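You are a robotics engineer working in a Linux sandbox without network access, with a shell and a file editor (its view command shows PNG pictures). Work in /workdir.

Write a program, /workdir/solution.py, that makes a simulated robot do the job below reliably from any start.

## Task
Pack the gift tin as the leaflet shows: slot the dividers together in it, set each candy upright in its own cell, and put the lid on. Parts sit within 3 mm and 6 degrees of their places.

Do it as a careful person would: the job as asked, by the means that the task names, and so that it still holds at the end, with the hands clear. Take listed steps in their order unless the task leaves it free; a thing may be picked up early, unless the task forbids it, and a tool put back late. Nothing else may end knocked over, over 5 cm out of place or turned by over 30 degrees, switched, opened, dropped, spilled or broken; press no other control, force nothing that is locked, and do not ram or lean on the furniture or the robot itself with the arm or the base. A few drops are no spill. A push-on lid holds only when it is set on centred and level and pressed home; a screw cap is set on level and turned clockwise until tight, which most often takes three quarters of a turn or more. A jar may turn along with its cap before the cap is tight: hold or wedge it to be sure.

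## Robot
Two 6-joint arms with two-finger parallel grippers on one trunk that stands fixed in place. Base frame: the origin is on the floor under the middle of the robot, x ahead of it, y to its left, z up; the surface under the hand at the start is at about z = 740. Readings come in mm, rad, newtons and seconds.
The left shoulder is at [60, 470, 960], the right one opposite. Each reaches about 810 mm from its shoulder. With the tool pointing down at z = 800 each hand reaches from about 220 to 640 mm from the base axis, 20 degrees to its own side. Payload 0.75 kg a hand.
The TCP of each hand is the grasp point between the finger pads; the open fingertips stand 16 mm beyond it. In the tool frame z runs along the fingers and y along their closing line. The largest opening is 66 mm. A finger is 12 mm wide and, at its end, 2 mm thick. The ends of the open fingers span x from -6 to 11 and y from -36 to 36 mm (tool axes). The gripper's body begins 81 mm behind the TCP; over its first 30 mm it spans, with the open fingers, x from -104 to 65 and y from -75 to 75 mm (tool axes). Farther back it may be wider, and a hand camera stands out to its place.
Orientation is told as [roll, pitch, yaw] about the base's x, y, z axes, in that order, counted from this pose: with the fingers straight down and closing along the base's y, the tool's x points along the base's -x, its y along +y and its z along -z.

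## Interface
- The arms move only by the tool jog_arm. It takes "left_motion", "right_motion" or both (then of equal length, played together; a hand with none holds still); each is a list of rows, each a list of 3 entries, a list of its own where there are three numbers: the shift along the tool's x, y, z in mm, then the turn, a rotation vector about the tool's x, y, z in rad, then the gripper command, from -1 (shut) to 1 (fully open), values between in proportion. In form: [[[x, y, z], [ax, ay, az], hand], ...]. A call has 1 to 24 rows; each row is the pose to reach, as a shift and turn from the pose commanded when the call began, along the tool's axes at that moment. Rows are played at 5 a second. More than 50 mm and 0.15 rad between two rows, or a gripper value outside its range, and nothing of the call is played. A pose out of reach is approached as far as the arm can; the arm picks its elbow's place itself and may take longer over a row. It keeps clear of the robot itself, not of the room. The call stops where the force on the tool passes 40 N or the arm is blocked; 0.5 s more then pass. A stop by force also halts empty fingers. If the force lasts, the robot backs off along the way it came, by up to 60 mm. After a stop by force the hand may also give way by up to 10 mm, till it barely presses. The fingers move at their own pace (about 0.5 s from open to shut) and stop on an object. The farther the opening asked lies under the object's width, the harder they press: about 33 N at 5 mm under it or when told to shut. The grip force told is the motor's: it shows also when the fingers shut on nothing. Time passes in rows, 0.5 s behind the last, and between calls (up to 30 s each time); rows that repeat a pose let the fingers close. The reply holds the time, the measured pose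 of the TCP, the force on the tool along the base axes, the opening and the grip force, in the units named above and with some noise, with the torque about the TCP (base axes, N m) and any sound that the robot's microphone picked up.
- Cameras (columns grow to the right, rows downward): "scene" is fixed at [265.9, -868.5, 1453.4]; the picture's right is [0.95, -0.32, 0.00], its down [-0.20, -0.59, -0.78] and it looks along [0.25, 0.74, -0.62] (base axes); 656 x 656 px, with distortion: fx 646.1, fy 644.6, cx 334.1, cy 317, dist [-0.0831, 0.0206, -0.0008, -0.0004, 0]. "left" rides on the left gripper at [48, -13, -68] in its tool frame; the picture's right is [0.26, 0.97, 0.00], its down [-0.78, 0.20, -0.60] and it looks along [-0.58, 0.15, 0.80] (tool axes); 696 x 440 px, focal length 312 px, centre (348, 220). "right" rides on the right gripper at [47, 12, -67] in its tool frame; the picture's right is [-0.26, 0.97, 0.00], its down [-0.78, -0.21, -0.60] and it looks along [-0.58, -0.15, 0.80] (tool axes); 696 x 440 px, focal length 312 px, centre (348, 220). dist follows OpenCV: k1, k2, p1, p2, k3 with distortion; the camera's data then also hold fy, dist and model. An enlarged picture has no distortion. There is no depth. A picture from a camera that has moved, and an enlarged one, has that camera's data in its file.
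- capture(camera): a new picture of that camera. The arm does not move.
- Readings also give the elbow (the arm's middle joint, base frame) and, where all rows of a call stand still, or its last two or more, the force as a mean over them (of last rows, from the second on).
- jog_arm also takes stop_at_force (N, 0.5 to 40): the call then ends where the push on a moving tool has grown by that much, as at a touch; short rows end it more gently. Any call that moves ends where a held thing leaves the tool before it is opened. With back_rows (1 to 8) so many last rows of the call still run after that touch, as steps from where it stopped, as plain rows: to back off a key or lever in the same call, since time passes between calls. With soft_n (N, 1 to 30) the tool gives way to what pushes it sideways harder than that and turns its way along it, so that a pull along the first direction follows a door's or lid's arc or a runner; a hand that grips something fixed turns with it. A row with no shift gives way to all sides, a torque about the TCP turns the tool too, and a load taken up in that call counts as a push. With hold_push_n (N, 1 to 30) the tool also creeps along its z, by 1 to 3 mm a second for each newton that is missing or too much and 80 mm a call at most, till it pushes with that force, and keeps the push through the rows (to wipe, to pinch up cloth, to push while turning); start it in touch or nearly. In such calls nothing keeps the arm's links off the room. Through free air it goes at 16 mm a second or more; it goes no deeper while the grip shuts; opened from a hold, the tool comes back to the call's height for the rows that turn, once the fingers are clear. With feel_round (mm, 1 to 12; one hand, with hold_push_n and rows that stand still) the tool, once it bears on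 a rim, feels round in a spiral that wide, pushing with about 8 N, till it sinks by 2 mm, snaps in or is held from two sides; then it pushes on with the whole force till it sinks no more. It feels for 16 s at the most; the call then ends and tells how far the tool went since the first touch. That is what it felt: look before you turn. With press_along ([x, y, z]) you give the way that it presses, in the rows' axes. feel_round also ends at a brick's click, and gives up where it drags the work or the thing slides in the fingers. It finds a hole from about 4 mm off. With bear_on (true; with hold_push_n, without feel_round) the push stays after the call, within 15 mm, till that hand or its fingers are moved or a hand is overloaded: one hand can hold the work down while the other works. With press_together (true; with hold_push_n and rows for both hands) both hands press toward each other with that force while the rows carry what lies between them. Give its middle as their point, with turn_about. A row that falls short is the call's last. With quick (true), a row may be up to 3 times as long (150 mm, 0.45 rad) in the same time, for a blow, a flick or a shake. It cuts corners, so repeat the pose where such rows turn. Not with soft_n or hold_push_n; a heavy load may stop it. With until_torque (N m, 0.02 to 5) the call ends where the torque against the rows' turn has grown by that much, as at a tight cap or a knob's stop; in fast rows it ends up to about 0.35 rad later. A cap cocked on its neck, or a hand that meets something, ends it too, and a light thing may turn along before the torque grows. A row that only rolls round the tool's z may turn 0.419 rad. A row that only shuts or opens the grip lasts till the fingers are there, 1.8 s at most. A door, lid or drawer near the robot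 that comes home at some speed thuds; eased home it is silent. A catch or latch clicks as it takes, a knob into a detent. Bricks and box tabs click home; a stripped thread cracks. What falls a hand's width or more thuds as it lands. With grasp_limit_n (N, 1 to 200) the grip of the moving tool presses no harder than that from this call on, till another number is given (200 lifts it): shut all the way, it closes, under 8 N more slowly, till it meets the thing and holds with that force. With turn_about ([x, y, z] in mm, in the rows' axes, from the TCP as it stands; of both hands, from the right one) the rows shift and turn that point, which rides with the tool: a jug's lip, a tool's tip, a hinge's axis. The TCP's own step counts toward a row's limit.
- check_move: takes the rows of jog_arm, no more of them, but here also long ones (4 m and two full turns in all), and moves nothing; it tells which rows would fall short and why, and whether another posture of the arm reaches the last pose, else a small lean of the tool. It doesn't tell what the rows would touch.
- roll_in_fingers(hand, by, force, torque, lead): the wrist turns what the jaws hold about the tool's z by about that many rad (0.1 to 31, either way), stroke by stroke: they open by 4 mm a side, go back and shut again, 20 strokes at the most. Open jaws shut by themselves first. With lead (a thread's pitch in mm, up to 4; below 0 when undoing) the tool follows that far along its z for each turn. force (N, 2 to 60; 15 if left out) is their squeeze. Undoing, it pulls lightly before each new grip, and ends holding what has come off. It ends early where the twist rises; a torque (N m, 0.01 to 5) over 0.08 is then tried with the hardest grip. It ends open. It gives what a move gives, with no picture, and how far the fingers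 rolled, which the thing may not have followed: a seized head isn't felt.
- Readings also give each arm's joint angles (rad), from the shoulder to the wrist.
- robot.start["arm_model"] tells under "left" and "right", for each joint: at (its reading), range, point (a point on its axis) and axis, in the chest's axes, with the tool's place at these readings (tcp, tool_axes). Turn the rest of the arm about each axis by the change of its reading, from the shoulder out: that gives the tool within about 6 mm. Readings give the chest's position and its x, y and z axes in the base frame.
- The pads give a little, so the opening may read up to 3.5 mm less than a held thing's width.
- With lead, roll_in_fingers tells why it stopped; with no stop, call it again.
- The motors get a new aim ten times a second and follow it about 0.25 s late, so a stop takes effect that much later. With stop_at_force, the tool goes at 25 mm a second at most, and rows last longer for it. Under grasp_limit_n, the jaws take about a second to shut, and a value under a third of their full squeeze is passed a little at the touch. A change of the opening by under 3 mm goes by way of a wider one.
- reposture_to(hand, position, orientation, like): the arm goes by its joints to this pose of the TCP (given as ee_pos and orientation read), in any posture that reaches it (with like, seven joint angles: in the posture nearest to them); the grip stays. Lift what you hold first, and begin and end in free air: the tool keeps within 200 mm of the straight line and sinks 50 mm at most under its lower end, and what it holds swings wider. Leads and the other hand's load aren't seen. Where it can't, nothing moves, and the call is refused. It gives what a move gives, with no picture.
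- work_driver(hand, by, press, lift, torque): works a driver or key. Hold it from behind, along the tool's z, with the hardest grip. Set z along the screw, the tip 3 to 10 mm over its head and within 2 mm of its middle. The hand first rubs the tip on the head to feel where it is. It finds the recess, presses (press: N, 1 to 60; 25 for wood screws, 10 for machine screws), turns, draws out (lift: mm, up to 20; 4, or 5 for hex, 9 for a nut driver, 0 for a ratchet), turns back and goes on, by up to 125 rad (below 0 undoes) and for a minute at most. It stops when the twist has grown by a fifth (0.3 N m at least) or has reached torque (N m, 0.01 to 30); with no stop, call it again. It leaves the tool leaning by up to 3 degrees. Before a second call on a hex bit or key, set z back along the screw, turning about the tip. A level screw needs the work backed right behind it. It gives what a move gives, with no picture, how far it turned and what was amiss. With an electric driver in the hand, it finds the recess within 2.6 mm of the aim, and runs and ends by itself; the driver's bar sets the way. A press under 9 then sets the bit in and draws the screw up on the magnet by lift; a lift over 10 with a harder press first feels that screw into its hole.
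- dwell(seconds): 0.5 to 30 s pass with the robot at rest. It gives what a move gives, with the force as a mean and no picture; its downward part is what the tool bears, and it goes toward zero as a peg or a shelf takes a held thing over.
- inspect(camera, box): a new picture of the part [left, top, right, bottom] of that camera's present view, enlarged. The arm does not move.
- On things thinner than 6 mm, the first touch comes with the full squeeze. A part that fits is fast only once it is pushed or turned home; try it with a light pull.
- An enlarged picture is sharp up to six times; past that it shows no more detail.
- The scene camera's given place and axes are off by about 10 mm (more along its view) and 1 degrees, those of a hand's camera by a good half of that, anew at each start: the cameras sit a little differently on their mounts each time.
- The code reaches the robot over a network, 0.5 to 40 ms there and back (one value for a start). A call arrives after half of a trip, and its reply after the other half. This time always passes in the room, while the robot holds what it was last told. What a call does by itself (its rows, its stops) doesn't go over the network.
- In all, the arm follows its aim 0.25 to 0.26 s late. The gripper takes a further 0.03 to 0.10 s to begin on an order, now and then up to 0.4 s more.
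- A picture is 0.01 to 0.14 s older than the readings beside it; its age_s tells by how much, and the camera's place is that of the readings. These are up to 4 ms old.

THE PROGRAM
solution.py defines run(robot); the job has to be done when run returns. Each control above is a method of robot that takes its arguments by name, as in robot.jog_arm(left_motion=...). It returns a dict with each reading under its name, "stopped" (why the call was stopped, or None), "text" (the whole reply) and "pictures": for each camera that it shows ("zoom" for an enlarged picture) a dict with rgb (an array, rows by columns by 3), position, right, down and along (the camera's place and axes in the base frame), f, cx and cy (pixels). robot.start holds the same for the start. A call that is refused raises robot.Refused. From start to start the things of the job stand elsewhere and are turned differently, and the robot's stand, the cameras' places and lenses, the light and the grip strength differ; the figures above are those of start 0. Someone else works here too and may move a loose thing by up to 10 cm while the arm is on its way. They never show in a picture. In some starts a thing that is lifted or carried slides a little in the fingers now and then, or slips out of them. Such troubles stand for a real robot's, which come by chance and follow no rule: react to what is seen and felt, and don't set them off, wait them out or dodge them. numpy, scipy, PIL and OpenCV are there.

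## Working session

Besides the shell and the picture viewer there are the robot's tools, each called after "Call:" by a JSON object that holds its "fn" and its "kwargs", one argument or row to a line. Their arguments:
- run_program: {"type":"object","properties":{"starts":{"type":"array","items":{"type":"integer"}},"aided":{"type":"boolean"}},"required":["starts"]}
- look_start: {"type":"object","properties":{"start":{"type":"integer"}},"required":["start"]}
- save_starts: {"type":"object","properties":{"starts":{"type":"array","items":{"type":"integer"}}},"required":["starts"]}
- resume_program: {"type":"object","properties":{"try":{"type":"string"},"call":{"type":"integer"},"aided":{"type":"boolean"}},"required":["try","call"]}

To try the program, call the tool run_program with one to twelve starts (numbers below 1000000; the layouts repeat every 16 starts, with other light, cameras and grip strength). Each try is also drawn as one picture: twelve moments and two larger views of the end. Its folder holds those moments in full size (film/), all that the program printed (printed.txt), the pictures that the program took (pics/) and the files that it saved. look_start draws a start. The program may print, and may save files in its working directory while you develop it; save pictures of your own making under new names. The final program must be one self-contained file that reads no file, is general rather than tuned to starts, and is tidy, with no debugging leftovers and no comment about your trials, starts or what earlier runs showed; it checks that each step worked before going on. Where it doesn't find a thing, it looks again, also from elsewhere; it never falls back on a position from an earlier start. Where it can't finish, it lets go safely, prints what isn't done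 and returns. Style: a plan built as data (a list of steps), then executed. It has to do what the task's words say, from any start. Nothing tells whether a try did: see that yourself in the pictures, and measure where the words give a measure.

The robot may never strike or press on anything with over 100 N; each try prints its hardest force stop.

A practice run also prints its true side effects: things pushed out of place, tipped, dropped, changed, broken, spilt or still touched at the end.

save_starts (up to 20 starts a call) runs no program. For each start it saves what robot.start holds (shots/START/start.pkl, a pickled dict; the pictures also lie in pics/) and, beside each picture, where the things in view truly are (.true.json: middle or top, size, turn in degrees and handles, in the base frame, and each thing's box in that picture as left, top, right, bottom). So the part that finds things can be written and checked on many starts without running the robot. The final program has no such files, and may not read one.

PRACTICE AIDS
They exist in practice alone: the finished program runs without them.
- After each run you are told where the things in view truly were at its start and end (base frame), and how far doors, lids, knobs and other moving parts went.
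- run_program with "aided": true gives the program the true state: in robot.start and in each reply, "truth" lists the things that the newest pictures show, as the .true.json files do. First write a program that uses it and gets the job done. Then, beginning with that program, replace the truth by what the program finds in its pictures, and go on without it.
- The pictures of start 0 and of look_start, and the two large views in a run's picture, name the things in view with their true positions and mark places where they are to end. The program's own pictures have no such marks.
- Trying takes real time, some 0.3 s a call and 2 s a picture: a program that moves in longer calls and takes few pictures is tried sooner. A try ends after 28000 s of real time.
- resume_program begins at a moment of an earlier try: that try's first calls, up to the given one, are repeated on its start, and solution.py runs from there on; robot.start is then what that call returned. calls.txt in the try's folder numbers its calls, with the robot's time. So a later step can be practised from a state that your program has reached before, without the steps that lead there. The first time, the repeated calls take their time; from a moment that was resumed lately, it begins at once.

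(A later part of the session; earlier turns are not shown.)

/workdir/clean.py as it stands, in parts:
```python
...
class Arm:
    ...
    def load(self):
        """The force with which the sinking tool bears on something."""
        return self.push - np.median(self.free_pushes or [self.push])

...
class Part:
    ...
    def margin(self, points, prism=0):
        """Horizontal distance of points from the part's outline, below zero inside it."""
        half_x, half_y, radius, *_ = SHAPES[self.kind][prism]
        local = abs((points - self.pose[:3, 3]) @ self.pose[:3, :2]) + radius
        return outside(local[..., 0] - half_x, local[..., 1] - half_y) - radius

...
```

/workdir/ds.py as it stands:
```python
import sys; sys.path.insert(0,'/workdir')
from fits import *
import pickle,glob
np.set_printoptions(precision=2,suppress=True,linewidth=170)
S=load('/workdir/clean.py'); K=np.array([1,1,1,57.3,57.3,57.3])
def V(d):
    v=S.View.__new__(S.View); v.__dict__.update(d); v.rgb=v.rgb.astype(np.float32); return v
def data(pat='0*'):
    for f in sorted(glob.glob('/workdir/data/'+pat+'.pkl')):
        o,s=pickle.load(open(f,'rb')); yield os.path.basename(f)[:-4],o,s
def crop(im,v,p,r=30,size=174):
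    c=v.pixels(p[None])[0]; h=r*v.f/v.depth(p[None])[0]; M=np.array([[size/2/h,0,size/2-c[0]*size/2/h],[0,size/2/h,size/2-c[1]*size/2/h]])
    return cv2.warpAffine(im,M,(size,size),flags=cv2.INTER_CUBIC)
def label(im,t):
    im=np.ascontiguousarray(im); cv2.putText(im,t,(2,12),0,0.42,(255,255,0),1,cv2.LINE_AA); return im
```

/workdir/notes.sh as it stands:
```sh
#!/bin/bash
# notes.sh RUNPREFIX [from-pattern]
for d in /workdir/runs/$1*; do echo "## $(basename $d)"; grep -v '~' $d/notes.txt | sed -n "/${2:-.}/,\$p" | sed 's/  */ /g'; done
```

```bash
cd /workdir && cat > tmp/d1.py <<'E'
import sys; sys.path.insert(0,'/workdir')
from ds import *
KIND={'pecan praline':'praline','pecan chocolate':'chocolate','divinity candy':'divinity','foil truffle':'truffle','window lid':'lid','candy tray':'tray','long divider':'long divider','short divider':'short divider','divider block':'rack'}
def compare(parts,truth,tin):
    T=[(KIND[t['name']],np.array(t['centre']),t.get('tilt',0)) for t in truth if t['name'] in KIND]; out=[]
    for k,c,tilt in T:
        if k in S.CANDIES or 'divider' in k:
            if S.Part('tin',tin).margin(c)<0: continue
        if not any(kk==k and np.linalg.norm(p[:2,3]-c[:2])<15 for kk,p,pl in parts): out.append('MISS %s %s t%d'%(k,c,tilt))
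    for kk,p,pl in parts:
        if pl is None and kk not in('tin','leaflet') and not any(kk==k and np.linalg.norm(p[:2,3]-c[:2])<15 for k,c,_ in T): out.append('extra %s %s'%(kk,p[:2,3].round()))
    return out
if __name__=='__main__':
  for n,o,s in data(sys.argv[1]+'*'):
    for e in s:
        out=compare(e['parts'],e['truth'],e['parts'][0][1])
        if out: print(n[-2:],e['call'],'; '.join(out))
E
python tmp/d1.py 030; ./notes.sh 030_start31 | grep -E 'transfer|TROUB' | head -6 | cut -c1-120; ./notes.sh 030_start29 | grep -B1 -A0 -E '^.499' | head -3| cut -c1-120; ./notes.sh 030_start29 | grep -E '^.49.. transfer' | cut -c1-120; python - <<'E'
import pickle
for s in range(20,32):
    L=pickle.load(open(f'/workdir/runs/030_start{s}/log.pkl','rb'))
    for i,(n,k,r) in enumerate(L):
        if 'left the tool' in str(r.get('stopped')):
            side='right' if 'right_motion' in k else 'left'; p=r[side+'_ee_pos']
            nxt=[t for _,_,q in L[i:i+45] for t in q.get('truth') or [] if abs(t['centre'][0]-p[0])<60 and abs(t['centre'][1]-p[1])<60 and t['size'][0]<40]
            print(s,i,p,{(t['name'][-7:],tuple(t['centre']),t.get('tilt')) for t in nxt})
E
```

```text
20 602 MISS rack [401. 305. 747.] t0; extra rack [ 323. -249.]; extra long divider [ 302. -248.]
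20 767 MISS rack [401. 305. 747.] t0; extra rack [626. 300.]
21 716 MISS rack [389. 321. 747.] t0; extra rack [569. 366.]
21 774 MISS rack [389. 321. 747.] t0; extra rack [572. 369.]
22 676 MISS rack [364. 202. 747.] t0; extra rack [230. 180.]; extra long divider [171. 181.]; extra short divider [215. 179.]
22 1124 MISS rack [364. 202. 747.] t0; extra rack [230. 174.]; extra long divider [173. 169.]; extra short divider [216. 175.]
23 81 MISS divinity [ 654. -320.  755.] t0
23 450 MISS rack [404. 348. 747.] t0; extra rack [326. 372.]
23 555 MISS rack [404. 348. 747.] t0; extra rack [323. 366.]; extra short divider [306. 371.]
24 80 MISS divinity [ 669. -330.  755.] t0
24 138 MISS divinity [ 669. -330.  755.] t0; extra praline [591. 528.]
24 230 MISS divinity [ 669. -330.  755.] t0
25 597 MISS long divider [394. 159. 770.] t101
25 986 MISS long divider [395. 160. 769.] t101; MISS rack [372. 278. 747.] t0; extra rack [368. 324.]; extra divinity [589. 526.]
26 79 MISS lid [734. 319. 759.] t0; extra lid [722. 328.]
26 137 MISS chocolate [386.  96. 757.] t81; extra divinity [383.  94.]
26 186 MISS chocolate [386.  96. 757.] t81
27 445 MISS short divider [377. 378. 756.] t0; MISS chocolate [ 311. -102.  755.] t0; MISS praline [ 302. -217.  755.] t0; MISS rack [367. 319. 747.] t0; extra rack [ 233. -174.]; extra long divider [ 176. -173.]; extra short divider [ 216. -173.]
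28 782 MISS rack [407. 358. 747.] t0; extra rack [623. 363.]
29 544 MISS rack [388. 270. 747.] t0; extra rack [233. 168.]; extra long divider [181. 171.]; extra long divider [248. 169.]
29 759 MISS rack [388. 270. 747.] t0; extra rack [ 236. -183.]; extra long divider [ 178. -178.]; extra short divider [ 221. -183.]
30 79 MISS chocolate [ 679. -317.  755.] t0; MISS chocolate [615.  -9. 755.] t0; MISS lid [601. 393. 759.] t0; extra lid [614. 384.]; extra divinity [620. -17.]
30 135 MISS chocolate [ 679. -317.  755.] t0; MISS chocolate [615.  -9. 755.] t0; MISS lid [601. 393. 759.] t0; extra lid [614. 384.]; extra divinity [621. -18.]
30 714 MISS chocolate [ 679. -317.  755.] t0; MISS chocolate [615.  -9. 755.] t0; MISS rack [374. 248. 747.] t0; extra rack [233. 198.]; extra divinity [620. -17.]
[78] transfer left chocolate [305.4 109.83] -> [ 290. -100.] lean -20 [-1.13 0.95 1.07 -0.21 0.82 -2.64]
[108] TROUBLE! no grip reaches both places
[152] TROUBLE! no grip reaches both places
[196] transfer left truffle [288.55 -9.68] -> [330. 180.] lean 55 [-0.36 0.73 1.92 -1.15 1.11 2.56]
[221] transfer left tin [486.62 122.31] -> [350. 50.] lean 0 [-1.12 0.66 1.58 -0.01 0.91 0.41]
[273] transfer left long divider [356.73 313.8 ] -> [352.04 73.58] lean 0 [-0.93 0.74 1.43 -0.01 0.97 -0.96]
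[497] transfer right praline [ 295.99 -257.72] -> [379.53 56. ] lean -20 [ 1.11 0.97 1.01 -0.28 0.9 -2.29]
[499] kind divinity
[499] fit praline 0 0.0 [10.5 -1.5 0. 0. 0. 0. ]
[497] transfer right praline [ 295.99 -257.72] -> [379.53 56. ] lean -20 [ 1.11 0.97 1.01 -0.28 0.9 -2.29]
20 556 [355.7, -295.0, 796.8] {('praline', (360.0, -304.0, 759.0), 0)}
21 728 [309.6, -104.0, 788.2] {('praline', (284.0, -46.0, 758.0), 0), ('ocolate', (314.0, -122.0, 755.0), 0), ('praline', (337.0, -50.0, 758.0), 0)}
23 404 [528.0, -163.1, 796.8] {('praline', (551.0, -159.0, 759.0), 0)}
23 509 [368.5, 22.4, 878.7] {('praline', (398.0, -10.0, 759.0), 82)}
24 93 [367.8, 47.2, 784.1] {('praline', (365.0, 67.0, 755.0), 0)}
26 91 [432.0, 17.1, 826.7] set()
28 139 [347.3, 64.2, 788.1] {('ocolate', (353.0, 72.0, 755.0), 0)}
30 90 [405.9, 52.1, 780.1] {('y candy', (428.0, 59.0, 755.0), 0), ('y candy', (427.0, 59.0, 755.0), 0)}
```

```bash
cd /workdir; ls; wc -l src/*.py; cat build.py; cat src/p1_geometry.py src/p2_arm.py
```

```text
__pycache__
build.py
clean.py
data
dbg.py
dev.py
dev_run.py
ds.py
fits.py
kin0.py
lib0.py
notes.sh
pics
place.py
replay.py
runs
shots
solution.py
src
src_bak_0100
start0
sub.py
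tmp
tools.py
vis0.py
  120 src/p1_geometry.py
  279 src/p2_arm.py
  250 src/p3_vision.py
  176 src/p4_parts.py
   81 src/p5_calibration.py
  157 src/p6_world.py
   98 src/p6z_planner.py
  481 src/p7_job.py
 1642 total
import sys,glob,os
os.chdir('/workdir')
src=''.join(open(f).read() for f in sorted(glob.glob('src/p*.py')))
open('clean.py','w').write(src.rstrip()+'\n')
tail=''.join(open(f).read()+'\n' for f in sys.argv[1:])
open('solution.py','w').write(src.rstrip()+'\n'+('\n\n'+tail if tail else ''))
"""Pack the gift tin: slot the dividers, set the nine candies, press the lid on.

The joint readings of these arms are some degrees off, so each arm first calibrates itself from
pictures of the tin.  Every part is then measured again just before it is gripped, in the hand
and after it is set down.  Lengths are in mm and angles in rad; a pose is a 4 x 4 matrix.
"""
import copy
import functools
import itertools
import math
from dataclasses import dataclass, field

import cv2
import numpy as np
from numpy.linalg import inv, norm

DEG = math.pi / 180
TABLE = 740.0
HALF_TURN = np.diag([-1.0, -1.0, 1.0, 1.0])


class Trouble(Exception):
    """An action did not come out as planned."""


class TinMissing(Trouble):
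    """The tin is not where it was last seen."""


# ---------------------------------------------------------------------------------- geometry

def rotv(vector):
    return cv2.Rodrigues(np.asarray(vector, float))[0]


def spin(axis, angle):
    """Rotation about one of the coordinate axes."""
    i, j = (axis + 1) % 3, (axis + 2) % 3
    R = np.eye(3)
    R[i, i] = R[j, j] = math.cos(angle)
    R[j, i] = math.sin(angle)
    R[i, j] = -R[j, i]
    return R


def frame(position=(0, 0, 0), rotation=None):
    T = np.eye(4)
    T[:3, 3] = position
    if rotation is not None:
        T[:3, :3] = rotation
    return T


def flat(x, y, z, yaw=0.0):
    return frame((x, y, z), spin(2, yaw))


def nudge(motion):
    """Pose from a shift and a rotation vector; twist is its inverse."""
    return frame(motion[:3], rotv(motion[3:]))


def twist(T):
    return np.r_[T[:3, 3], cv2.Rodrigues(T[:3, :3])[0].ravel()]


def gap(A, B):
    """Shift and turn that lead from B to A, along the base axes."""
    return twist(frame(A[:3, 3] - B[:3, 3], A[:3, :3] @ B[:3, :3].T))


def blend(A, B, share):
    step = gap(B, A) * share
    return frame(A[:3, 3] + step[:3], rotv(step[3:]) @ A[:3, :3])


def apply(T, points):
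    return np.asarray(points, float) @ T[:3, :3].T + T[:3, 3]


def unit(vectors):
    return vectors / (norm(vectors, axis=-1, keepdims=True) + 1e-12)


def yaw_of(T):
    return math.atan2(T[1, 0], T[0, 0])


def tilt_of(T):
    return math.acos(min(1.0, T[2, 2]))


def levelled(T, z=None):
    return flat(T[0, 3], T[1, 3], T[2, 3] if z is None else z, yaw_of(T))


def raised(T, height):
    return frame((0, 0, height)) @ T


def apart(A, B):
    """Horizontal distance of two poses."""
    return norm(A[:2, 3] - B[:2, 3])


def corners(xs, ys, zs):
    return np.array(list(itertools.product(xs, ys, zs)), float)


def pointing_down(yaw, lean=0.0, sway=0.0):
    """Tool axes: fingers down and leaning towards the heading yaw, the camera behind them."""
    return spin(2, yaw) @ spin(1, -lean) @ spin(0, sway) @ np.diag([-1.0, 1.0, -1.0])


def slopes(function, x, steps):
    """Value and Jacobian of a function by forward differences."""
    value = function(x)
    return value, np.column_stack([(function(x + d) - value) / d.sum() for d in np.diag(steps)])


# -------------------------------------------------------------------------------------- arms

UPPER_ARM, ELBOW_OFFSET, FOREARM, HAND = 300.0, 60.0, 300.0, 200.5
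FLANGE = np.array([[0, 0, 1.0], [0, 1, 0], [-1, 0, 0]])
JOINT_LOW = np.array([-2.9, -0.9, 0.42, -1.45, 0.1, -2.93])
JOINT_HIGH = np.array([2.9, 1.21, 2.75, 1.45, 2.1, 2.93])
FULL_OPENING = 66.0
TIP = 17.5      # how far the fingertips stand beyond the tool point

# Calibration: joint offsets, sag of shoulder and elbow, base shift, link lengths, camera mount.
CALIBRATION_SPREAD = np.r_[[2.5 * DEG] * 6, [0.5 * DEG] * 2, [4.0] * 3, [1.5] * 2,
                           [8.0] * 3, [0.7 * DEG] * 3]
POSE_STEPS = np.array([0.01] * 3 + [1e-4] * 3)

# Cross-sections of a finger: tool z, least and greatest x, inner and outer face from the pad.
FINGER = np.array([[TIP, -4.5, 5.7, 0, 2], [-10, -14.5, 11.5, 0, 14.2], [-35, -23.5, 17, 3, 22],
                   [-45, -30, 25, 4, 29], [-62, -30, 25, 4, 29]])


def finger_points(opening, sign, levels):
    x0, x1, y0, y1 = (np.interp(-levels, -FINGER[:, 0], FINGER[:, k]) for k in range(1, 5))
    return np.vstack([np.column_stack([x, sign * (opening / 2 + y), levels])
                      for x in (x0, (x0 + x1) / 2, x1) for y in (y0, y1)])


@functools.cache
def hand_points(opening):
    """Points on the fingers, the camera and the gripper's body, in the tool frame."""
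    levels = np.r_[np.arange(TIP, -22, -2.5), -28, -35, -45, -62]
    return np.vstack([finger_points(opening, 1, levels), finger_points(opening, -1, levels),
                      [(x, y, z) for x, z in ((40, -66), (58, -58), (72, -76)) for y in (-27, 0, 27)],
                      corners(np.linspace(-104, 65, 6), np.linspace(-75, 75, 5), (-81, -150))])


def forward(q, stretch=(0, 0)):
    """Tool pose relative to the shoulder."""
    R = spin(2, q[0]) @ spin(1, q[1])
    elbow = R @ (ELBOW_OFFSET, 0, UPPER_ARM + stretch[0])
    R = R @ spin(1, q[2] - math.pi / 2)
    wrist = elbow + R[:, 0] * (FOREARM + stretch[1])
    R = R @ spin(0, q[3]) @ spin(1, q[4]) @ spin(0, q[5]) @ FLANGE
    return frame(wrist + R[:, 2] * HAND, R)


def inverse(T, stretch=(0, 0)):
    """Joint angles, elbow up, for a tool pose relative to the shoulder; stretched if too far."""
    x, y, z = T[:3, 3] - HAND * T[:3, 2]
    upper, fore = math.hypot(ELBOW_OFFSET, UPPER_ARM + stretch[0]), FOREARM + stretch[1]
    crook = math.atan2(ELBOW_OFFSET, UPPER_ARM + stretch[0])
    span = min(max(math.sqrt(x * x + y * y + z * z), 50), upper + fore - 1e-6)
    waist = math.atan2(y, x)
    shoulder = (math.atan2(math.hypot(x, y), z) - crook
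                - math.acos((upper ** 2 + span ** 2 - fore ** 2) / (2 * upper * span)))
    elbow = crook + math.pi - math.acos((upper ** 2 + fore ** 2 - span ** 2) / (2 * upper * fore))
    M = (spin(2, waist) @ spin(1, shoulder + elbow - math.pi / 2)).T @ T[:3, :3] @ FLANGE.T
    return np.array([waist, shoulder, elbow, math.atan2(M[1, 0], -M[2, 0]),
                     math.acos(min(1.0, M[0, 0])), math.atan2(M[0, 1], M[0, 2])])


def deflection(q, calibration):
    """How far the joints truly stand from their readings."""
    elbow, wrist = math.sin(q[1] + 0.2), math.sin(q[1] + q[2])
    sag = calibration[6:8] * (elbow + 0.6 * wrist, wrist)
    return calibration[:6] + (0, sag[0], sag[1], 0, 0, 0)


def lag(q, sense):
    """How far the joints trail their command, by their weight and by friction in this sense."""
    reach = norm(apply(forward(q), (0, 0, -HAND))[:2]) / 100
    sag, friction = np.array([[0, -5.7 - 4 * reach, -5.5, 0, 0, 0], [2, 4 + 3 * reach, 4, 1.5, 1.5, 2]])
    return (sag + sense * friction) / 1000


class Arm:
    """One arm: its calibrated kinematics, its motions and its camera."""

    def __init__(self, robot, side):
        start = robot.start
        self.robot, self.side = robot, side
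        shoulder = np.add(start['arm_model'][side]['point'][1], np.round(start['chest position']))
        self.base = frame(shoulder)
        self.calibration = np.zeros(len(CALIBRATION_SPREAD))
        self.opening = FULL_OPENING
        self.sense, self.free_pushes = 1, []    # of the elbow, and force readings, on the way down
        self.read(start)
        self.command = forward(self.q)      # in the robot's own terms, relative to the shoulder
        self.mount = inv(self.base @ forward(self.q)) @ camera_pose(start['pictures'][side])

    def read(self, reply):
        roll, pitch, yaw = reply[self.side + '_orientation']
        axes = spin(2, yaw) @ spin(1, pitch) @ spin(0, roll) @ pointing_down(0)
        self.q = inverse(inv(self.base) @ frame(reply[self.side + '_ee_pos'], axes))
        self.width, self.push = reply[self.side + '_gripper_width'], reply[self.side + '_wrist_force'][2]

    # kinematics

    def tool_at(self, q, calibration=None):
        c = self.calibration if calibration is None else calibration
        return frame(c[8:11]) @ self.base @ forward(q + deflection(q, c), c[11:13])

    def camera_mount(self, calibration=None):
        return self.mount @ nudge((self.calibration if calibration is None else calibration)[13:])

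    def camera_at(self, q, calibration=None):
        return self.tool_at(q, calibration) @ self.camera_mount(calibration)

    @property
    def tool(self):
        return self.tool_at(self.q)

    def joints(self, T):
        """The readings at which the tool truly has this pose."""
        c = self.calibration
        q = true = inverse(frame(-c[8:11] - self.base[:3, 3]) @ T, c[11:13])
        for _ in range(2):
            q = true - deflection(q, c)
        return q

    def slack(self, T):
        """Distance of a pose from the nearest limit of the joints; below zero if out of reach."""
        q = self.joints(T)
        return min((q - JOINT_LOW).min(), (JOINT_HIGH - q).min())

    def bearing(self, point):
        return math.atan2(point[1] - self.base[1, 3], point[0] - self.base[0, 3])

    # motions

    def play(self, commands, **options):
        """Send commanded poses as rows, at the present opening."""
        poses = [self.command]
        for T in commands:
            last, step = poses[-1], gap(T, poses[-1])
            count = math.ceil(max(norm(step[:3]) / 48, norm(step[3:]) / 0.145, 0.5))
            poses += [blend(last, T, k / count) for k in range(1, count + 1)]
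        grip = 2 * self.opening / FULL_OPENING - 1
        for k in range(0, len(poses) - 1, 24):
            steps = [twist(inv(poses[k]) @ T).tolist() for T in poses[k + 1:k + 25]]
            rows = [[step[:3], step[3:], grip] for step in steps]
            reply = self.robot.jog_arm(**{self.side + '_motion': rows}, **options)
            self.read(reply)
            if reply['stopped'] or 'out of reach' in reply['text']:
                self.command = forward(self.q)
                raise Trouble(f'the {self.side} arm stopped: {reply["stopped"] or "out of reach"}')
        self.command = commands[-1]

    def anchor(self):
        """Replace the unknown command that holds the arm at the start by a known one."""
        position = (self.base @ forward(self.q))[:3, 3] + (0, 0, 15)
        self.read(self.robot.reposture_to(hand=self.side, position=position.tolist(), orientation=[0, 0, 0],
                                          like=list(self.robot.start[self.side + '_joint angles'])))
        self.command = inv(self.base) @ frame(position, pointing_down(0))

    def follow(self, path):
        """Go through joint positions, leading each joint by its lag."""
        sense, commands = np.zeros(6), []
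        for last, q in zip([self.q] + path, path):
            sense = np.where(abs(q - last) > 0.0005, np.sign(q - last), sense)
            commands.append(forward(q + lag(q, sense)))
        self.play(commands + commands[-1:])

    def through(self, poses, step=32.0):
        """Move the tool along straight lines from pose to pose, by at most step mm a row."""
        path = []
        for start, end in zip([self.tool] + poses, poses):
            way = gap(end, start)
            count = math.ceil(max(norm(way[:3]) / step, norm(way[3:]) / 0.13, 0.5))
            path += [self.joints(blend(start, end, k / count)) for k in range(1, count + 1)]
        self.follow([np.clip(q, JOINT_LOW, JOINT_HIGH) for q in path])

    def aim(self, T, tolerance):
        """Come down on a pose, each joint from the same side, till the axes are within tolerance."""
        target = T
        for _ in range(8):
            q = self.joints(target)
            above = self.joints(raised(target, 8)) + np.array([1, -1, 0, 1, 0, 1]) * 0.008
            self.follow([above, above, (above + q) / 2, q])
            error = gap(T, self.tool)
            SETTLE('aim', error)
            if norm(error[3:] * (0.6, 0.6, 1)) < tolerance and norm(error[:3]) < 4:
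                return
            target = frame(target[:3, 3] + 0.6 * error[:3], rotv(0.6 * error[3:]) @ target[:3, :3])

    def shift(self, way, rolls=(0, 0), **options):
        """Shift the command by a vector and roll it to these angles; other turns unsettle the arm."""
        step = forward(self.joints(frame(way) @ self.tool))[:3, 3] - forward(self.q)[:3, 3]
        self.play([frame(step) @ self.command @ flat(0, 0, 0, roll * DEG) for roll in rolls], **options)

    def arc(self, T):
        """How far the tool goes outwards for each mm that it sinks while the elbow keeps still."""
        wrist = apply(inv(self.base) @ T, (0, 0, -HAND))
        return wrist[2] / norm(wrist[:2])

    def poise(self, T, height, tolerance):
        """Stand over a pose, ready to glide down on it, a little to the side that glide corrects."""
        above = raised(T, height)
        self.sense, self.free_pushes = (1 if self.arc(above) > 0 else -1), []
        outward = spin(2, self.bearing(T[:3, 3]))[:, 0]
        self.aim(frame(self.sense * outward) @ above, tolerance)

    def glide(self, T, force=3.0, stage=6.0):
        """Sink to a position in short stages, each of which makes up for the drift of the last.

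        No stage turns the elbow back, for its friction would throw the tool off.  Tells whether
        the tool got there; if it meets something, it bears on it with about this force.
        """
        axes, shortfall = spin(2, self.bearing(T[:3, 3])), 0
        while shortfall < 2 * force:
            height, error = self.tool[2, 3], (T[:3, 3] - self.tool[:3, 3]) @ axes
            SETTLE('glide', gap(T, self.tool), self.push)
            if error[2] > -0.8:
                return True
            drop = 1.5 if shortfall > 0.5 or self.load > 1.5 else np.clip(-0.4 * error[2], 2, stage)
            out, across = np.clip(0.6 * error[:2] * (abs(error[:2]) > 0.25), -1.5, 1.5)
            arc = self.arc(self.tool)
            self.shift(axes @ (np.clip(out, *sorted((arc * drop, (arc - 0.25 * self.sense) * drop))), across, -drop))
            shortfall = max(0, shortfall + 0.7 * drop - (height - self.tool[2, 3]))
            if len(self.free_pushes) < 3:
                self.free_pushes.append(self.push)
            elif self.load > force:
                break
        SETTLE('touch', gap(T, self.tool), self.push)
        return False

    def trim(self, T, tolerance=0.6):
        """Bring the tool straight over a pose by the wrist, which sticks less than the shoulder."""
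        axes = spin(2, self.bearing(T[:3, 3]))
        slack = np.array([0, 0.008, 0, 0, 0, 0])
        for k in range(7):
            error = gap(T, self.tool)
            SETTLE('trim', error)
            if k == 6 or (norm(error[:2]) < tolerance and abs(error[5]) < tolerance / 100):
                break
            if k == 0:
                self.play([forward(inverse(self.command) - slack)] * 2)
                error = gap(T, self.tool)
            out, across, _ = 0.8 * error[:3] @ axes
            wrist = apply(self.command, (0, 0, -HAND))
            swing = frame(wrist + across * axes[:, 1], rotv(-axes[:, 1] * out / HAND)) @ frame(-wrist)
            self.play([swing @ self.command @ flat(0, 0, 0, 0.8 * error[5] * self.tool[2, 2])] * 2)
        if k:
            self.play([forward(inverse(self.command) + slack)] * 2)
            SETTLE('trimmed', gap(T, self.tool))

    @property
    def load(self):
        """The force with which the sinking tool bears on something."""
        return self.push - np.median(self.free_pushes or [self.push])

    def rise(self, height):
        """Go straight up, taking up the joints' friction first."""
        self.through([raised(self.tool, 1.5), raised(self.tool, 4), raised(self.tool, height)], 10)

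    def set_opening(self, opening, **options):
        self.opening = opening
        self.play([self.command] * 2, **options)

    # camera

    def sees(self, T, points):
        """The share of these points that lies within the picture when the tool has this pose."""
        local = apply(inv(T @ self.camera_mount()), points)
        return (abs(local[:, :2]) < local[:, 2:] * (1.0, 0.62)).all(1).mean()

    def look(self, around=None):
        """Take a picture, enlarged round the given points if there are any."""
        camera = self.camera_at(self.q)
        if around is None:
            picture = self.robot.capture(camera=self.side)['pictures'][self.side]
        else:
            box = zoom_box(self.robot.start['pictures'][self.side], apply(inv(camera), around))
            picture = self.robot.inspect(camera=self.side, box=box)['pictures']['zoom']
        view = View(picture, camera, self.q)
        for sign, k in itertools.product((1, -1), range(len(FINGER) - 1)):
            levels = np.linspace(FINGER[k, 0], FINGER[k + 1, 0], 5)
            view.hide(apply(self.tool, finger_points(self.width, sign, levels)), margin=1.5)
        return view
```

```bash
cd /workdir; cat src/p3_vision.py src/p4_parts.py
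```

```text
# ------------------------------------------------------------------------------------ vision

def camera_pose(picture):
    u, _, vt = np.linalg.svd(np.column_stack([picture[k] for k in ('right', 'down', 'along')]))
    return frame(picture['position'], u @ vt)


def zoom_box(picture, points):
    """Part of a camera's view, of the same shape, that holds these points of its own frame."""
    size = np.array(picture['rgb'].shape[1::-1], float)
    pixels = picture['f'] * points[:, :2] / np.maximum(points[:, 2:], 1)
    pixels = np.clip(pixels + (picture['cx'], picture['cy']), 0, size)
    extent = size * np.clip((np.ptp(pixels, axis=0) / size).max(), 0.2, 1)
    low = np.clip((pixels.min(0) + pixels.max(0) - extent) / 2, 0, size - extent)
    return [int(v) for v in np.r_[low, low + extent]]


def redness(rgb):
    return (rgb[..., 0] - 2 * rgb[..., 1] + rgb[..., 2]) / (rgb.sum(-1) + 30)


def warmth(rgb):
    return (rgb[..., 0] - rgb[..., 1]) / (rgb.sum(-1) + 80)


def yellowness(rgb):
    return (rgb[..., 1] - rgb[..., 2]) / (rgb.sum(-1) + 30)


def vividness(rgb):
    return np.maximum(rgb[..., 0] - rgb[..., 1], rgb[..., 1] - rgb[..., 2]) / 255


def darkness(rgb):
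    return -np.log(rgb.sum(-1) + 40)


def ramp(values, low, high):
    """-1 at low, 1 at high."""
    return np.clip(2 * (values - low) / (high - low) - 1, -1, 1)


class View:
    """A picture, the true pose of its camera and a mask of what is not hidden in it."""

    def __init__(self, picture, pose, joints):
        self.rgb = picture['rgb'].astype(np.float32)
        self.pose, self.joints, self.f = pose, joints, float(picture['f'])
        self.centre = np.array([picture['cx'], picture['cy']]) - 0.5
        self.clear = np.pad(np.ones(np.subtract(self.rgb.shape[:2], 4), np.uint8), 2)

    def depth(self, points):
        return (points - self.pose[:3, 3]) @ self.pose[:3, 2]

    def pixels(self, points):
        local = (points - self.pose[:3, 3]) @ self.pose[:3, :3]
        return self.centre + self.f * local[..., :2] / np.maximum(local[..., 2:], 1)

    def colour(self, pixels):
        return cv2.remap(self.rgb, pixels.astype(np.float32), None, cv2.INTER_LINEAR,
                         borderMode=cv2.BORDER_REPLICATE)

    def shows(self, pixels):
        return cv2.remap(self.clear, pixels.astype(np.float32), None, cv2.INTER_NEAREST) > 0

    def hide(self, points, margin):
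        """Mask out the convex body that these points span."""
        points = points[self.depth(points) > 3]
        if len(points) > 2:
            pad = margin * self.f / self.depth(points).max()
            pixels = self.pixels(points)[:, None] + pad * corners((-1, 1), (-1, 1), [0])[:, :2]
            hull = cv2.convexHull(np.clip(pixels, -2e4, 2e4).reshape(-1, 2).astype(np.int32))
            cv2.fillConvexPoly(self.clear, hull, 0)

    def unmasked(self):
        view = copy.copy(self)
        view.clear = np.pad(np.ones(np.subtract(self.rgb.shape[:2], 4), np.uint8), 2)
        return view

    def without(self, parts):
        """The same view with these parts masked out."""
        view = copy.copy(self)
        view.clear = self.clear.copy()
        for part in parts:
            for piece in part.opaque():
                view.hide(apply(part.pose, piece), margin=1.5 if part.packed else 6)
        return view

    def from_above(self, area, z, pitch):
        """The level plane at height z as a map (rows along y), and where it is in sight."""
        x, y = np.meshgrid(*(np.arange(low, high, pitch) for low, high in area))
        pixels = self.pixels(np.dstack([x, y, np.full_like(x, z, float)]))
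        return self.colour(pixels), self.shows(pixels)


def search(views, pattern, area, yaws, pitch):
    """Best pose of a pattern on an area of the table, and its score from -1 to 1.

    A pattern is a list of (height, feature, points, weight): at that height the feature,
    a function of the colour, is expected at these points.
    """
    half = math.ceil(max(norm(points, axis=1).max() for _, _, points, _ in pattern) / pitch)
    wide = [(low - half * pitch, high + half * pitch) for low, high in area]
    maps = {}
    for z, feature in {layer[:2] for layer in pattern}:
        planes = [view.from_above(wide, z, pitch) for view in views]
        total = sum(feature(rgb) * seen for rgb, seen in planes)
        count = sum(seen for _, seen in planes)
        mean = np.where(count > 0, total / np.maximum(count, 1), total.sum() / max(1, count.sum()))
        maps[z, feature] = cv2.GaussianBlur(mean.astype(np.float32), (0, 0), 0.7)
    found = []
    for yaw in yaws:
        kernels = {key: np.zeros((2 * half + 1,) * 2, np.float32) for key in maps}
        for z, feature, points, weight in pattern:
            cells = np.round(points @ spin(2, yaw)[:2, :2].T / pitch).astype(int) + half
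            np.add.at(kernels[z, feature], (cells[:, 1], cells[:, 0]), weight / len(cells))
        score = sum(cv2.matchTemplate(maps[key], kernels[key], cv2.TM_CCORR) for key in maps)
        _, top, _, (i, j) = cv2.minMaxLoc(score)
        found.append((top, area[0][0] + i * pitch, area[1][0] + j * pitch, yaw))
    top, x, y, yaw = max(found)
    return flat(x, y, TABLE, yaw), top / sum(abs(weight) for *_, weight in pattern)


def seek(view, pixels, normals, spans, feature, contrast):
    """Offset along each normal, within its span, at which the feature falls, and whether it does."""
    reach = math.ceil(spans.max())
    t = np.arange(-reach - 3, reach + 3.01, 0.5)
    path = pixels[:, None] + t[None, :, None] * normals[:, None]
    beside = normals[:, None, ::-1] * (1, -1)
    profile = sum(view.colour(path + k * beside) for k in (-1, 0, 1)) / 3
    values, rows = feature(profile), np.arange(len(pixels))
    away = abs(t[6:-6]) / spans[:, None]
    fall = (values[:, 3:-9] - values[:, 9:-3]) * (away <= 1)
    pick = (np.minimum(fall, 3 * contrast) * (1 - 0.5 * away ** 2) + 0.05 * fall).argmax(1)
    window = rows[:, None], pick[:, None] + np.arange(1, 12)
    found = (fall[rows, pick] > contrast) & view.shows(path)[window].all(1)
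    near = profile[window]
    level = np.einsum('nkc,nc->nk', near, near[:, 2] - near[:, 8])
    slope = level[:, :-2] - level[:, 2:]
    peak = slope[:, 1:-1].argmax(1) + 1
    a, b, c = (slope[rows, peak + k] for k in (-1, 0, 1))
    fine = np.clip(0.5 * (a - c) / np.minimum(a - 2 * b + c, -1e-6), -1, 1)
    return t[6:-6][pick] + 0.5 * (peak - 4 + fine), found


def strokes(segments, spacing=4.0):
    """Points, tangents and outward directions along (start, end, outward) segments."""
    rows = []
    for start, end, outward in segments:
        along = np.subtract(end, start)
        for share in np.linspace(0, 1, max(3, int(norm(along) / spacing))):
            rows.append((start + share * along, unit(along), outward))
    return np.array(rows, float).transpose(1, 0, 2)


@dataclass
class Fit:
    pose: np.ndarray
    information: np.ndarray     # about shifts and turns along the pose's own axes
    matched: int                # points of the outline that lie on an edge in the picture
    in_sight: int

    @property
    def share(self):
        return self.matched / max(1, self.in_sight)


def fit(views, guess, outline, spread, reaches):
    """Move a body until its outline lies on the edges in the pictures.

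    outline(view, pose) gives points, tangents and outward directions in the body's frame, the
    feature that falls across them and its least step.  spread is the uncertainty of the guess;
    reaches tell how far, in mm, edges are sought in each round.
    """
    pose, prior = guess, np.diag(1 / np.square(spread))
    for reach in reaches:
        marks = []
        for view in views:
            (points, tangents, outward), feature, contrast = outline(view, pose)
            if len(points) == 0:
                return Fit(pose, np.zeros((6, 6)), 0, 0)
            pixels = view.pixels(apply(pose, points))
            normals = unit(view.pixels(apply(pose, points + tangents)) - pixels)[:, ::-1] * (1, -1)
            side = ((view.pixels(apply(pose, points + outward)) - pixels) * normals).sum(1)
            normals *= np.sign(side)[:, None]
            shown = view.shows(pixels[None])[0]
            spans = np.clip(reach * view.f / np.maximum(view.depth(apply(pose, points)), 1), 2, 60)
            offsets, found = seek(view, pixels, normals, spans, feature, contrast)
            marks.append((view, points, pixels + offsets[:, None] * normals, normals, found, shown, spans / 4))
        found, in_sight, slack = (np.concatenate([m[k] for m in marks]) for k in (4, 5, 6))

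        def misses(motion):
            moved = pose @ nudge(motion)
            return np.concatenate([((view.pixels(apply(moved, points)) - edges) * normals).sum(1)
                                   for view, points, edges, normals, *_ in marks])

        for _ in range(4):
            miss, J = slopes(misses, np.zeros(6), POSE_STEPS)
            weights = found / (1 + (miss / slack) ** 2) ** 2 / (4 * slack) ** 2
            information = J.T @ (J * weights[:, None])
            pull = J.T @ (weights * miss) + prior @ twist(inv(guess) @ pose)
            pose = pose @ nudge(-np.linalg.solve(information + prior, pull))
    matched = int((found & (abs(miss) < 2 * slack)).sum())
    return Fit(pose, information, matched, int(in_sight.sum()))


def likeliest(views, poses, shifts, outline, count=1):
    """Those of the shifted poses at which the outline best parts its inside from its outside."""
    scores = np.zeros((len(poses), len(shifts)))
    for (k, pose), view in itertools.product(enumerate(poses), views):
        (points, _, outward), feature, contrast = outline(view, pose)
        if len(points):
            inner, outer = (view.pixels(apply(pose, shifts[:, None] + points + side * outward))
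                            for side in (-1.2, 1.2))
            step = feature(view.colour(inner)) - feature(view.colour(outer))
            scores[k] += (np.clip(step / contrast, -3, 3) * view.shows(inner) * view.shows(outer)).sum(1)
    ranking = np.argsort(-scores.ravel())[:count]
    return [poses[k // len(shifts)] @ frame(shifts[k % len(shifts)]) for k in ranking]


def best(fits):
    return max(fits, key=lambda result: result.matched)


def spread_of(shift, height, tilt, turn):
    return np.array([shift, shift, height, tilt * DEG, tilt * DEG, turn * DEG])


def around(T, reach):
    return [(T[k, 3] - reach, T[k, 3] + reach) for k in (0, 1)]


def ring(half_x, half_y):
    """Points round a rectangle."""
    t = np.linspace(-1, 1, 60)
    return np.vstack([np.column_stack(np.broadcast_arrays(*pair)) for s in (-1, 1)
                      for pair in ((t * half_x, s * half_y), (s * half_x, t * half_y))])


def walls():
    """For each side of a rectangular body: its axis, and a function for an edge along it."""
    for axis, sign in itertools.product((0, 1), (1, -1)):
        def edge(offset, z, half_length, outward, axis=axis, sign=sign):
            order = [axis, 1 - axis, 2]
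            return (np.array([sign * offset, -half_length, z])[order],
                    np.array([sign * offset, half_length, z])[order],
                    np.array([sign * outward, 0, 0])[order])
        yield axis, sign, edge


# ------------------------------------------------------------------------- shapes of the parts

# Each part's frame lies in the middle of its underside, with x along its length.
TIN, TIN_HEIGHT, TIN_WALL, TIN_FLOOR, GUIDE_HEIGHT = (91.0, 83.0), 42.0, 3.0, 3.0, 19.5
LID, LID_HEIGHT, LID_WINDOW, LID_SEAT = (94.6, 86.6), 13.2, (81.8, 73.8), 31.0
KNOB_RADIUS, KNOB_NECK, KNOB_TOP = 13.0, 7.9, 38.0
CELL = (176 / 3, 160 / 3)
DIVIDER_LENGTH, DIVIDER_HEIGHT = {'long divider': 174.0, 'short divider': 158.0}, 20.0
RACK, RACK_HEIGHT, RACK_FLOOR = (95.0, 75.0), 14.0, 6.0
RACK_SLOTS = [('long divider', -60), ('short divider', -20), ('long divider', 20), ('short divider', 60)]
TRAY, TRAY_HEIGHT, TRAY_FLOOR = 117.5, 9.0, 4.0
CANDIES = {'praline': 4, 'chocolate': 2, 'divinity': 2, 'truffle': 1}
CANDY_RADIUS, CANDY_HEIGHT, CUP_HEIGHT, CUP_MOUTH = 17.5, 29.5, 18.0, 16.0
PECAN, TRUFFLE = ((12.7, 7.8, 4.1), 1.84), ((15.2, 15.2, 14.0), 2)     # half axes, roundness
LEAFLET_LEAN = 27 * DEG
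WORK_AREA = ((230, 800), (-600, 500))


def is_red(rgb):
    return ramp(redness(rgb), 0.04, 0.16)


def is_pale(rgb):
    return ramp(yellowness(rgb), 0.12, 0.0)


def is_golden(rgb):
    return ramp(yellowness(rgb), 0.0, 0.25)


def divider_pattern(kind, y=0):
    sign, half = 1 if kind == 'short divider' else -1, DIVIDER_LENGTH[kind] / 2 - 2
    along, beyond = np.linspace(-half, half, 170), np.r_[-half - 12:-half - 3, half + 4:half + 13]
    z = TABLE + RACK_FLOOR + DIVIDER_HEIGHT
    return [(z, is_golden, corners(along, (y - 0.6, y + 0.6), [0])[:, :2], sign),
            (z, is_golden, corners(along, (y - 4, y + 4), [0])[:, :2], -0.9 * sign),
            (z, is_golden, corners(beyond, [y], [0])[:, :2], -0.1 * sign)]


TIN_PATTERN = [(TABLE + 8, is_red, ring(89.5, 81.5), 1), (TABLE + 37, is_red, ring(89.5, 81.5), 1),
               (TABLE + 23, is_pale, np.vstack([ring(15, 15), ring(35, 30)]), 0.7)]
LID_PATTERN = [(TABLE + LID_HEIGHT, is_red, ring(88, 80), 1),
               (TABLE + LID_HEIGHT, is_red, np.vstack([ring(72, 64), ring(112, 104)]), -1)]
RACK_PATTERN = [layer for kind, y in RACK_SLOTS for layer in divider_pattern(kind, y)]
TRAY_PATTERN = [(TABLE + 7, is_pale, ring(113, 113), 1), (TABLE + 7, is_pale, ring(126, 126), -1)]
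LEAFLET_PATTERN = [(TABLE, is_pale, corners((6, 14), np.arange(-200, 201, 4), [0])[:, :2], 1),
                   (TABLE, is_pale, corners((-6, -14), np.arange(-200, 201, 4), [0])[:, :2], -1)]
FURNITURE = [(LID_PATTERN, WORK_AREA, range(0, 180, 4), 4), (TRAY_PATTERN, WORK_AREA, range(0, 90, 3), 4),
             (RACK_PATTERN, WORK_AREA, range(0, 360, 3), 3),
             (LEAFLET_PATTERN, ((600, 850), (-400, 300)), range(-20, 21, 2), 4)]


def tin_outline(view, pose):
    """Edges where the red walls meet the table, the white floor or what lies behind them."""
    eye, segments = (inv(pose) @ view.pose)[:3, 3], []
    for axis, sign, edge in walls():
        outer, length = TIN[axis], TIN[1 - axis] - 10
        inner = outer - TIN_WALL
        if sign * eye[axis] < inner - 3:
            segments += [edge(outer, TIN_HEIGHT, length, 1), edge(inner - 0.3, TIN_FLOOR + 1, length, -1)]
        elif sign * eye[axis] > outer + 3:
            segments += [edge(inner, TIN_HEIGHT, length, -1)]
    marks = strokes(segments)
    at_rim = marks[0] + (eye - marks[0]) * (TIN_HEIGHT - marks[0, :, 2:]) / (eye[2] - marks[0, :, 2:])
    open_to_view = (marks[0, :, 2] > TIN_HEIGHT / 2) | (abs(at_rim[:, :2]) < np.subtract(TIN, 4)).all(1)
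    return marks[:, open_to_view], redness, 0.05


def fit_fingers(view, tool, width):
    """Where the tool is in its own camera's picture, from the edges of the dark fingers."""
    edges = [((6.1, 3.0, TIP - 2.3), (11.5, 14.2, TIP - 28.6), (1, 0.3, 0)),
             ((3.7, 0.05, TIP), (-2.6, 0, TIP - 0.2), (0, -1, 0.3)),
             ((-5.3, 0.3, TIP - 3.4), (-23.5, 5.4, TIP - 53.6), (-1, -1, 0))]
    shift = np.array([[0, width / 2, 0], [0, width / 2, 0], [0, 0, 0]])
    marks = strokes([(edge + shift) * (1, sign, 1) for edge in edges for sign in (1, -1)], 1.5)
    view = view.unmasked()

    def outline(*_):
        return marks, darkness, 0.4

    guesses = likeliest([view], [tool], corners(*[np.arange(-20, 21, 2.0)] * 3), outline, 3)
    return best(fit([view], guess, outline, spread_of(6, 6, 1, 1), (3, 2, 1, 0.6)) for guess in guesses)


def lid_outline(view, pose):
    """Edges of the red frame, round the outside and along the window, and the foot of the knob."""
    eye, segments = (inv(pose) @ view.pose)[:3, 3], []
    for axis, sign, edge in walls():
        near = sign * eye[axis] > LID[axis]
        segments += [edge(LID[axis], 0 if near else LID_HEIGHT - 0.2, LID[1 - axis] - 12, 1),
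                     edge(LID_WINDOW[axis], LID_HEIGHT, LID_WINDOW[1 - axis] - 7, -1)]
    spokes = np.array([spin(2, math.atan2(eye[1], eye[0]) + angle * DEG)[:, 0] for angle in range(-60, 61, 10)])
    foot = [KNOB_NECK * spokes + (0, 0, LID_HEIGHT - 0.3), np.cross((0, 0, 1), spokes), spokes]
    return np.concatenate([strokes(segments), foot], 1), vividness, 0.1


def divider_outline(kind):
    """The top edge of a divider, which is brighter and whiter or more golden than all round it."""
    half, sign = DIVIDER_LENGTH[kind] / 2, 1 if kind == 'short divider' else -1
    sides = [((8 - half, y, DIVIDER_HEIGHT), (half - 8, y, DIVIDER_HEIGHT), (0, y, 0)) for y in (1, -1)]
    ends = [((x * half, -0.3, DIVIDER_HEIGHT), (x * half, 0.3, DIVIDER_HEIGHT), (x, 0, 0)) for x in (1, -1)]
    marks = np.concatenate([strokes(sides), strokes(ends, 0.1)], 1)

    def feature(rgb):
        return np.log(rgb[..., 1] + 20) + 3 * sign * (yellowness(rgb) - np.minimum(redness(rgb), 0.05))

    return lambda *_: (marks, feature, 0.08)


def fit_divider(views, guess, kind, along, across, height):
    """A divider whose place is known to within so many mm along it, across it and in height."""
    steps, outline = np.arange(-across, across + 0.1), divider_outline(kind)
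    turns = [guess @ flat(0, 0, 0, yaw * DEG) for yaw in steps / 2]
    rough = likeliest(views, turns, corners(np.arange(-along, along + 0.1), steps, [0]), outline)
    spread = spread_of(3, height, 0.1, 2) * (0.01 + along / across, 1, 1, 1, 1, 1)
    return fit(views, rough[0], outline, spread, (3, 2, 1.2, 0.8))


def candy_outline(kind):
    """Silhouette of the pecan on a candy, or of as much of the truffle as its cup shows."""
    axes, power = TRUFFLE if kind == 'truffle' else PECAN
    middle = np.array([0, 0, CANDY_HEIGHT - axes[2]])
    feature, contrast = {'truffle': (redness, 0.12), 'chocolate': (warmth, 0.03)}.get(kind, (redness, 0.035))

    def outline(view, pose):
        eye = (inv(pose) @ view.pose)[:3, 3]
        sight = unit(eye - middle)
        across, angles = unit(np.cross(sight, (1, 0.01, 0))), np.arange(0, 360, 6)[:, None] * DEG
        normals = np.cos(angles) * across + np.sin(angles) * np.cross(sight, across)
        spokes = normals * axes / norm(normals * axes, power, axis=1, keepdims=True)
        points = middle + axes * np.sign(spokes) * abs(spokes) ** (power - 1)
        at_rim = points + (eye - points) * (CUP_HEIGHT - points[:, 2:]) / (eye[2] - points[:, 2:])
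        beyond = norm(at_rim[:, :2], axis=1) / CUP_MOUTH
        hidden = (points[:, 2] < CUP_HEIGHT) & (beyond > 1)
        at_rim[:, :2] /= beyond[:, None]
        points[hidden] = at_rim[hidden]
        return np.array([points, np.cross(sight, normals), normals]), feature, contrast
    return outline


def candy_kind(view, pose):
    """The sort of a candy, by the colour of its top and of the dome on both sides of it."""
    top, dome = (view.pixels(apply(pose, spots))[None] for spots in
                 (corners((-6, -3, 0, 3, 6), (-3, 3), [28]), corners((-6, -3, 0, 3, 6), (-11, 11), [22])))
    hidden = ~view.shows(dome)[0]
    top, dome = np.median(view.colour(top)[0], 0), view.colour(dome)[0]
    if redness(top) > 0.33:
        return 'truffle'
    dome = dome if hidden.all() else dome[~hidden]
    dim, bright = np.percentile(dome.sum(1), (25, 75)) / top.sum()
    if dim < 0.85 and bright < 1.5:
        return 'chocolate'
    return 'praline' if np.median(yellowness(dome[dome.sum(1) >= np.median(dome.sum(1))])) > 0.1 else 'divinity'


def fit_candy(views, guess, kind, reach, turn):
    """A candy that stands within reach mm and turn degrees of the guess."""
    steps, outline = np.arange(-reach, reach + 0.1, 1.5), candy_outline(kind)
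    turns = [0] if kind == 'truffle' else np.arange(-turn, turn + 1, 15) * DEG
    rough = likeliest(views, [guess @ flat(0, 0, 0, yaw) for yaw in turns], corners(steps, steps, [0]), outline)
    return fit(views, rough[0], outline, spread_of(3, 0.1, 0.1, 15), (2.5, 1.5, 1))


def red_spots(view, area):
    """Places of red or pecan-brown spots, the size of a candy's top."""
    pitch = 1.5
    area = [(low - 30, high + 30) for low, high in area]
    rgb, seen = view.from_above(area, TABLE + 27, pitch)
    red = np.minimum(redness(rgb), 0.25)
    core = cv2.GaussianBlur(red, (0, 0), 3.5 / pitch)
    halo = cv2.circle(np.zeros((33, 33), np.uint8), (16, 16), 15, 1, 2)
    contrast = (core - cv2.dilate(core * seen, halo)) * cv2.erode(seen.astype(np.uint8), np.ones((15, 15)))
    peaks = (contrast > 0.045) & (contrast == cv2.dilate(contrast, np.ones((21, 21))))
    return [(area[0][0] + i * pitch, area[1][0] + j * pitch) for j, i in np.argwhere(peaks)]
```

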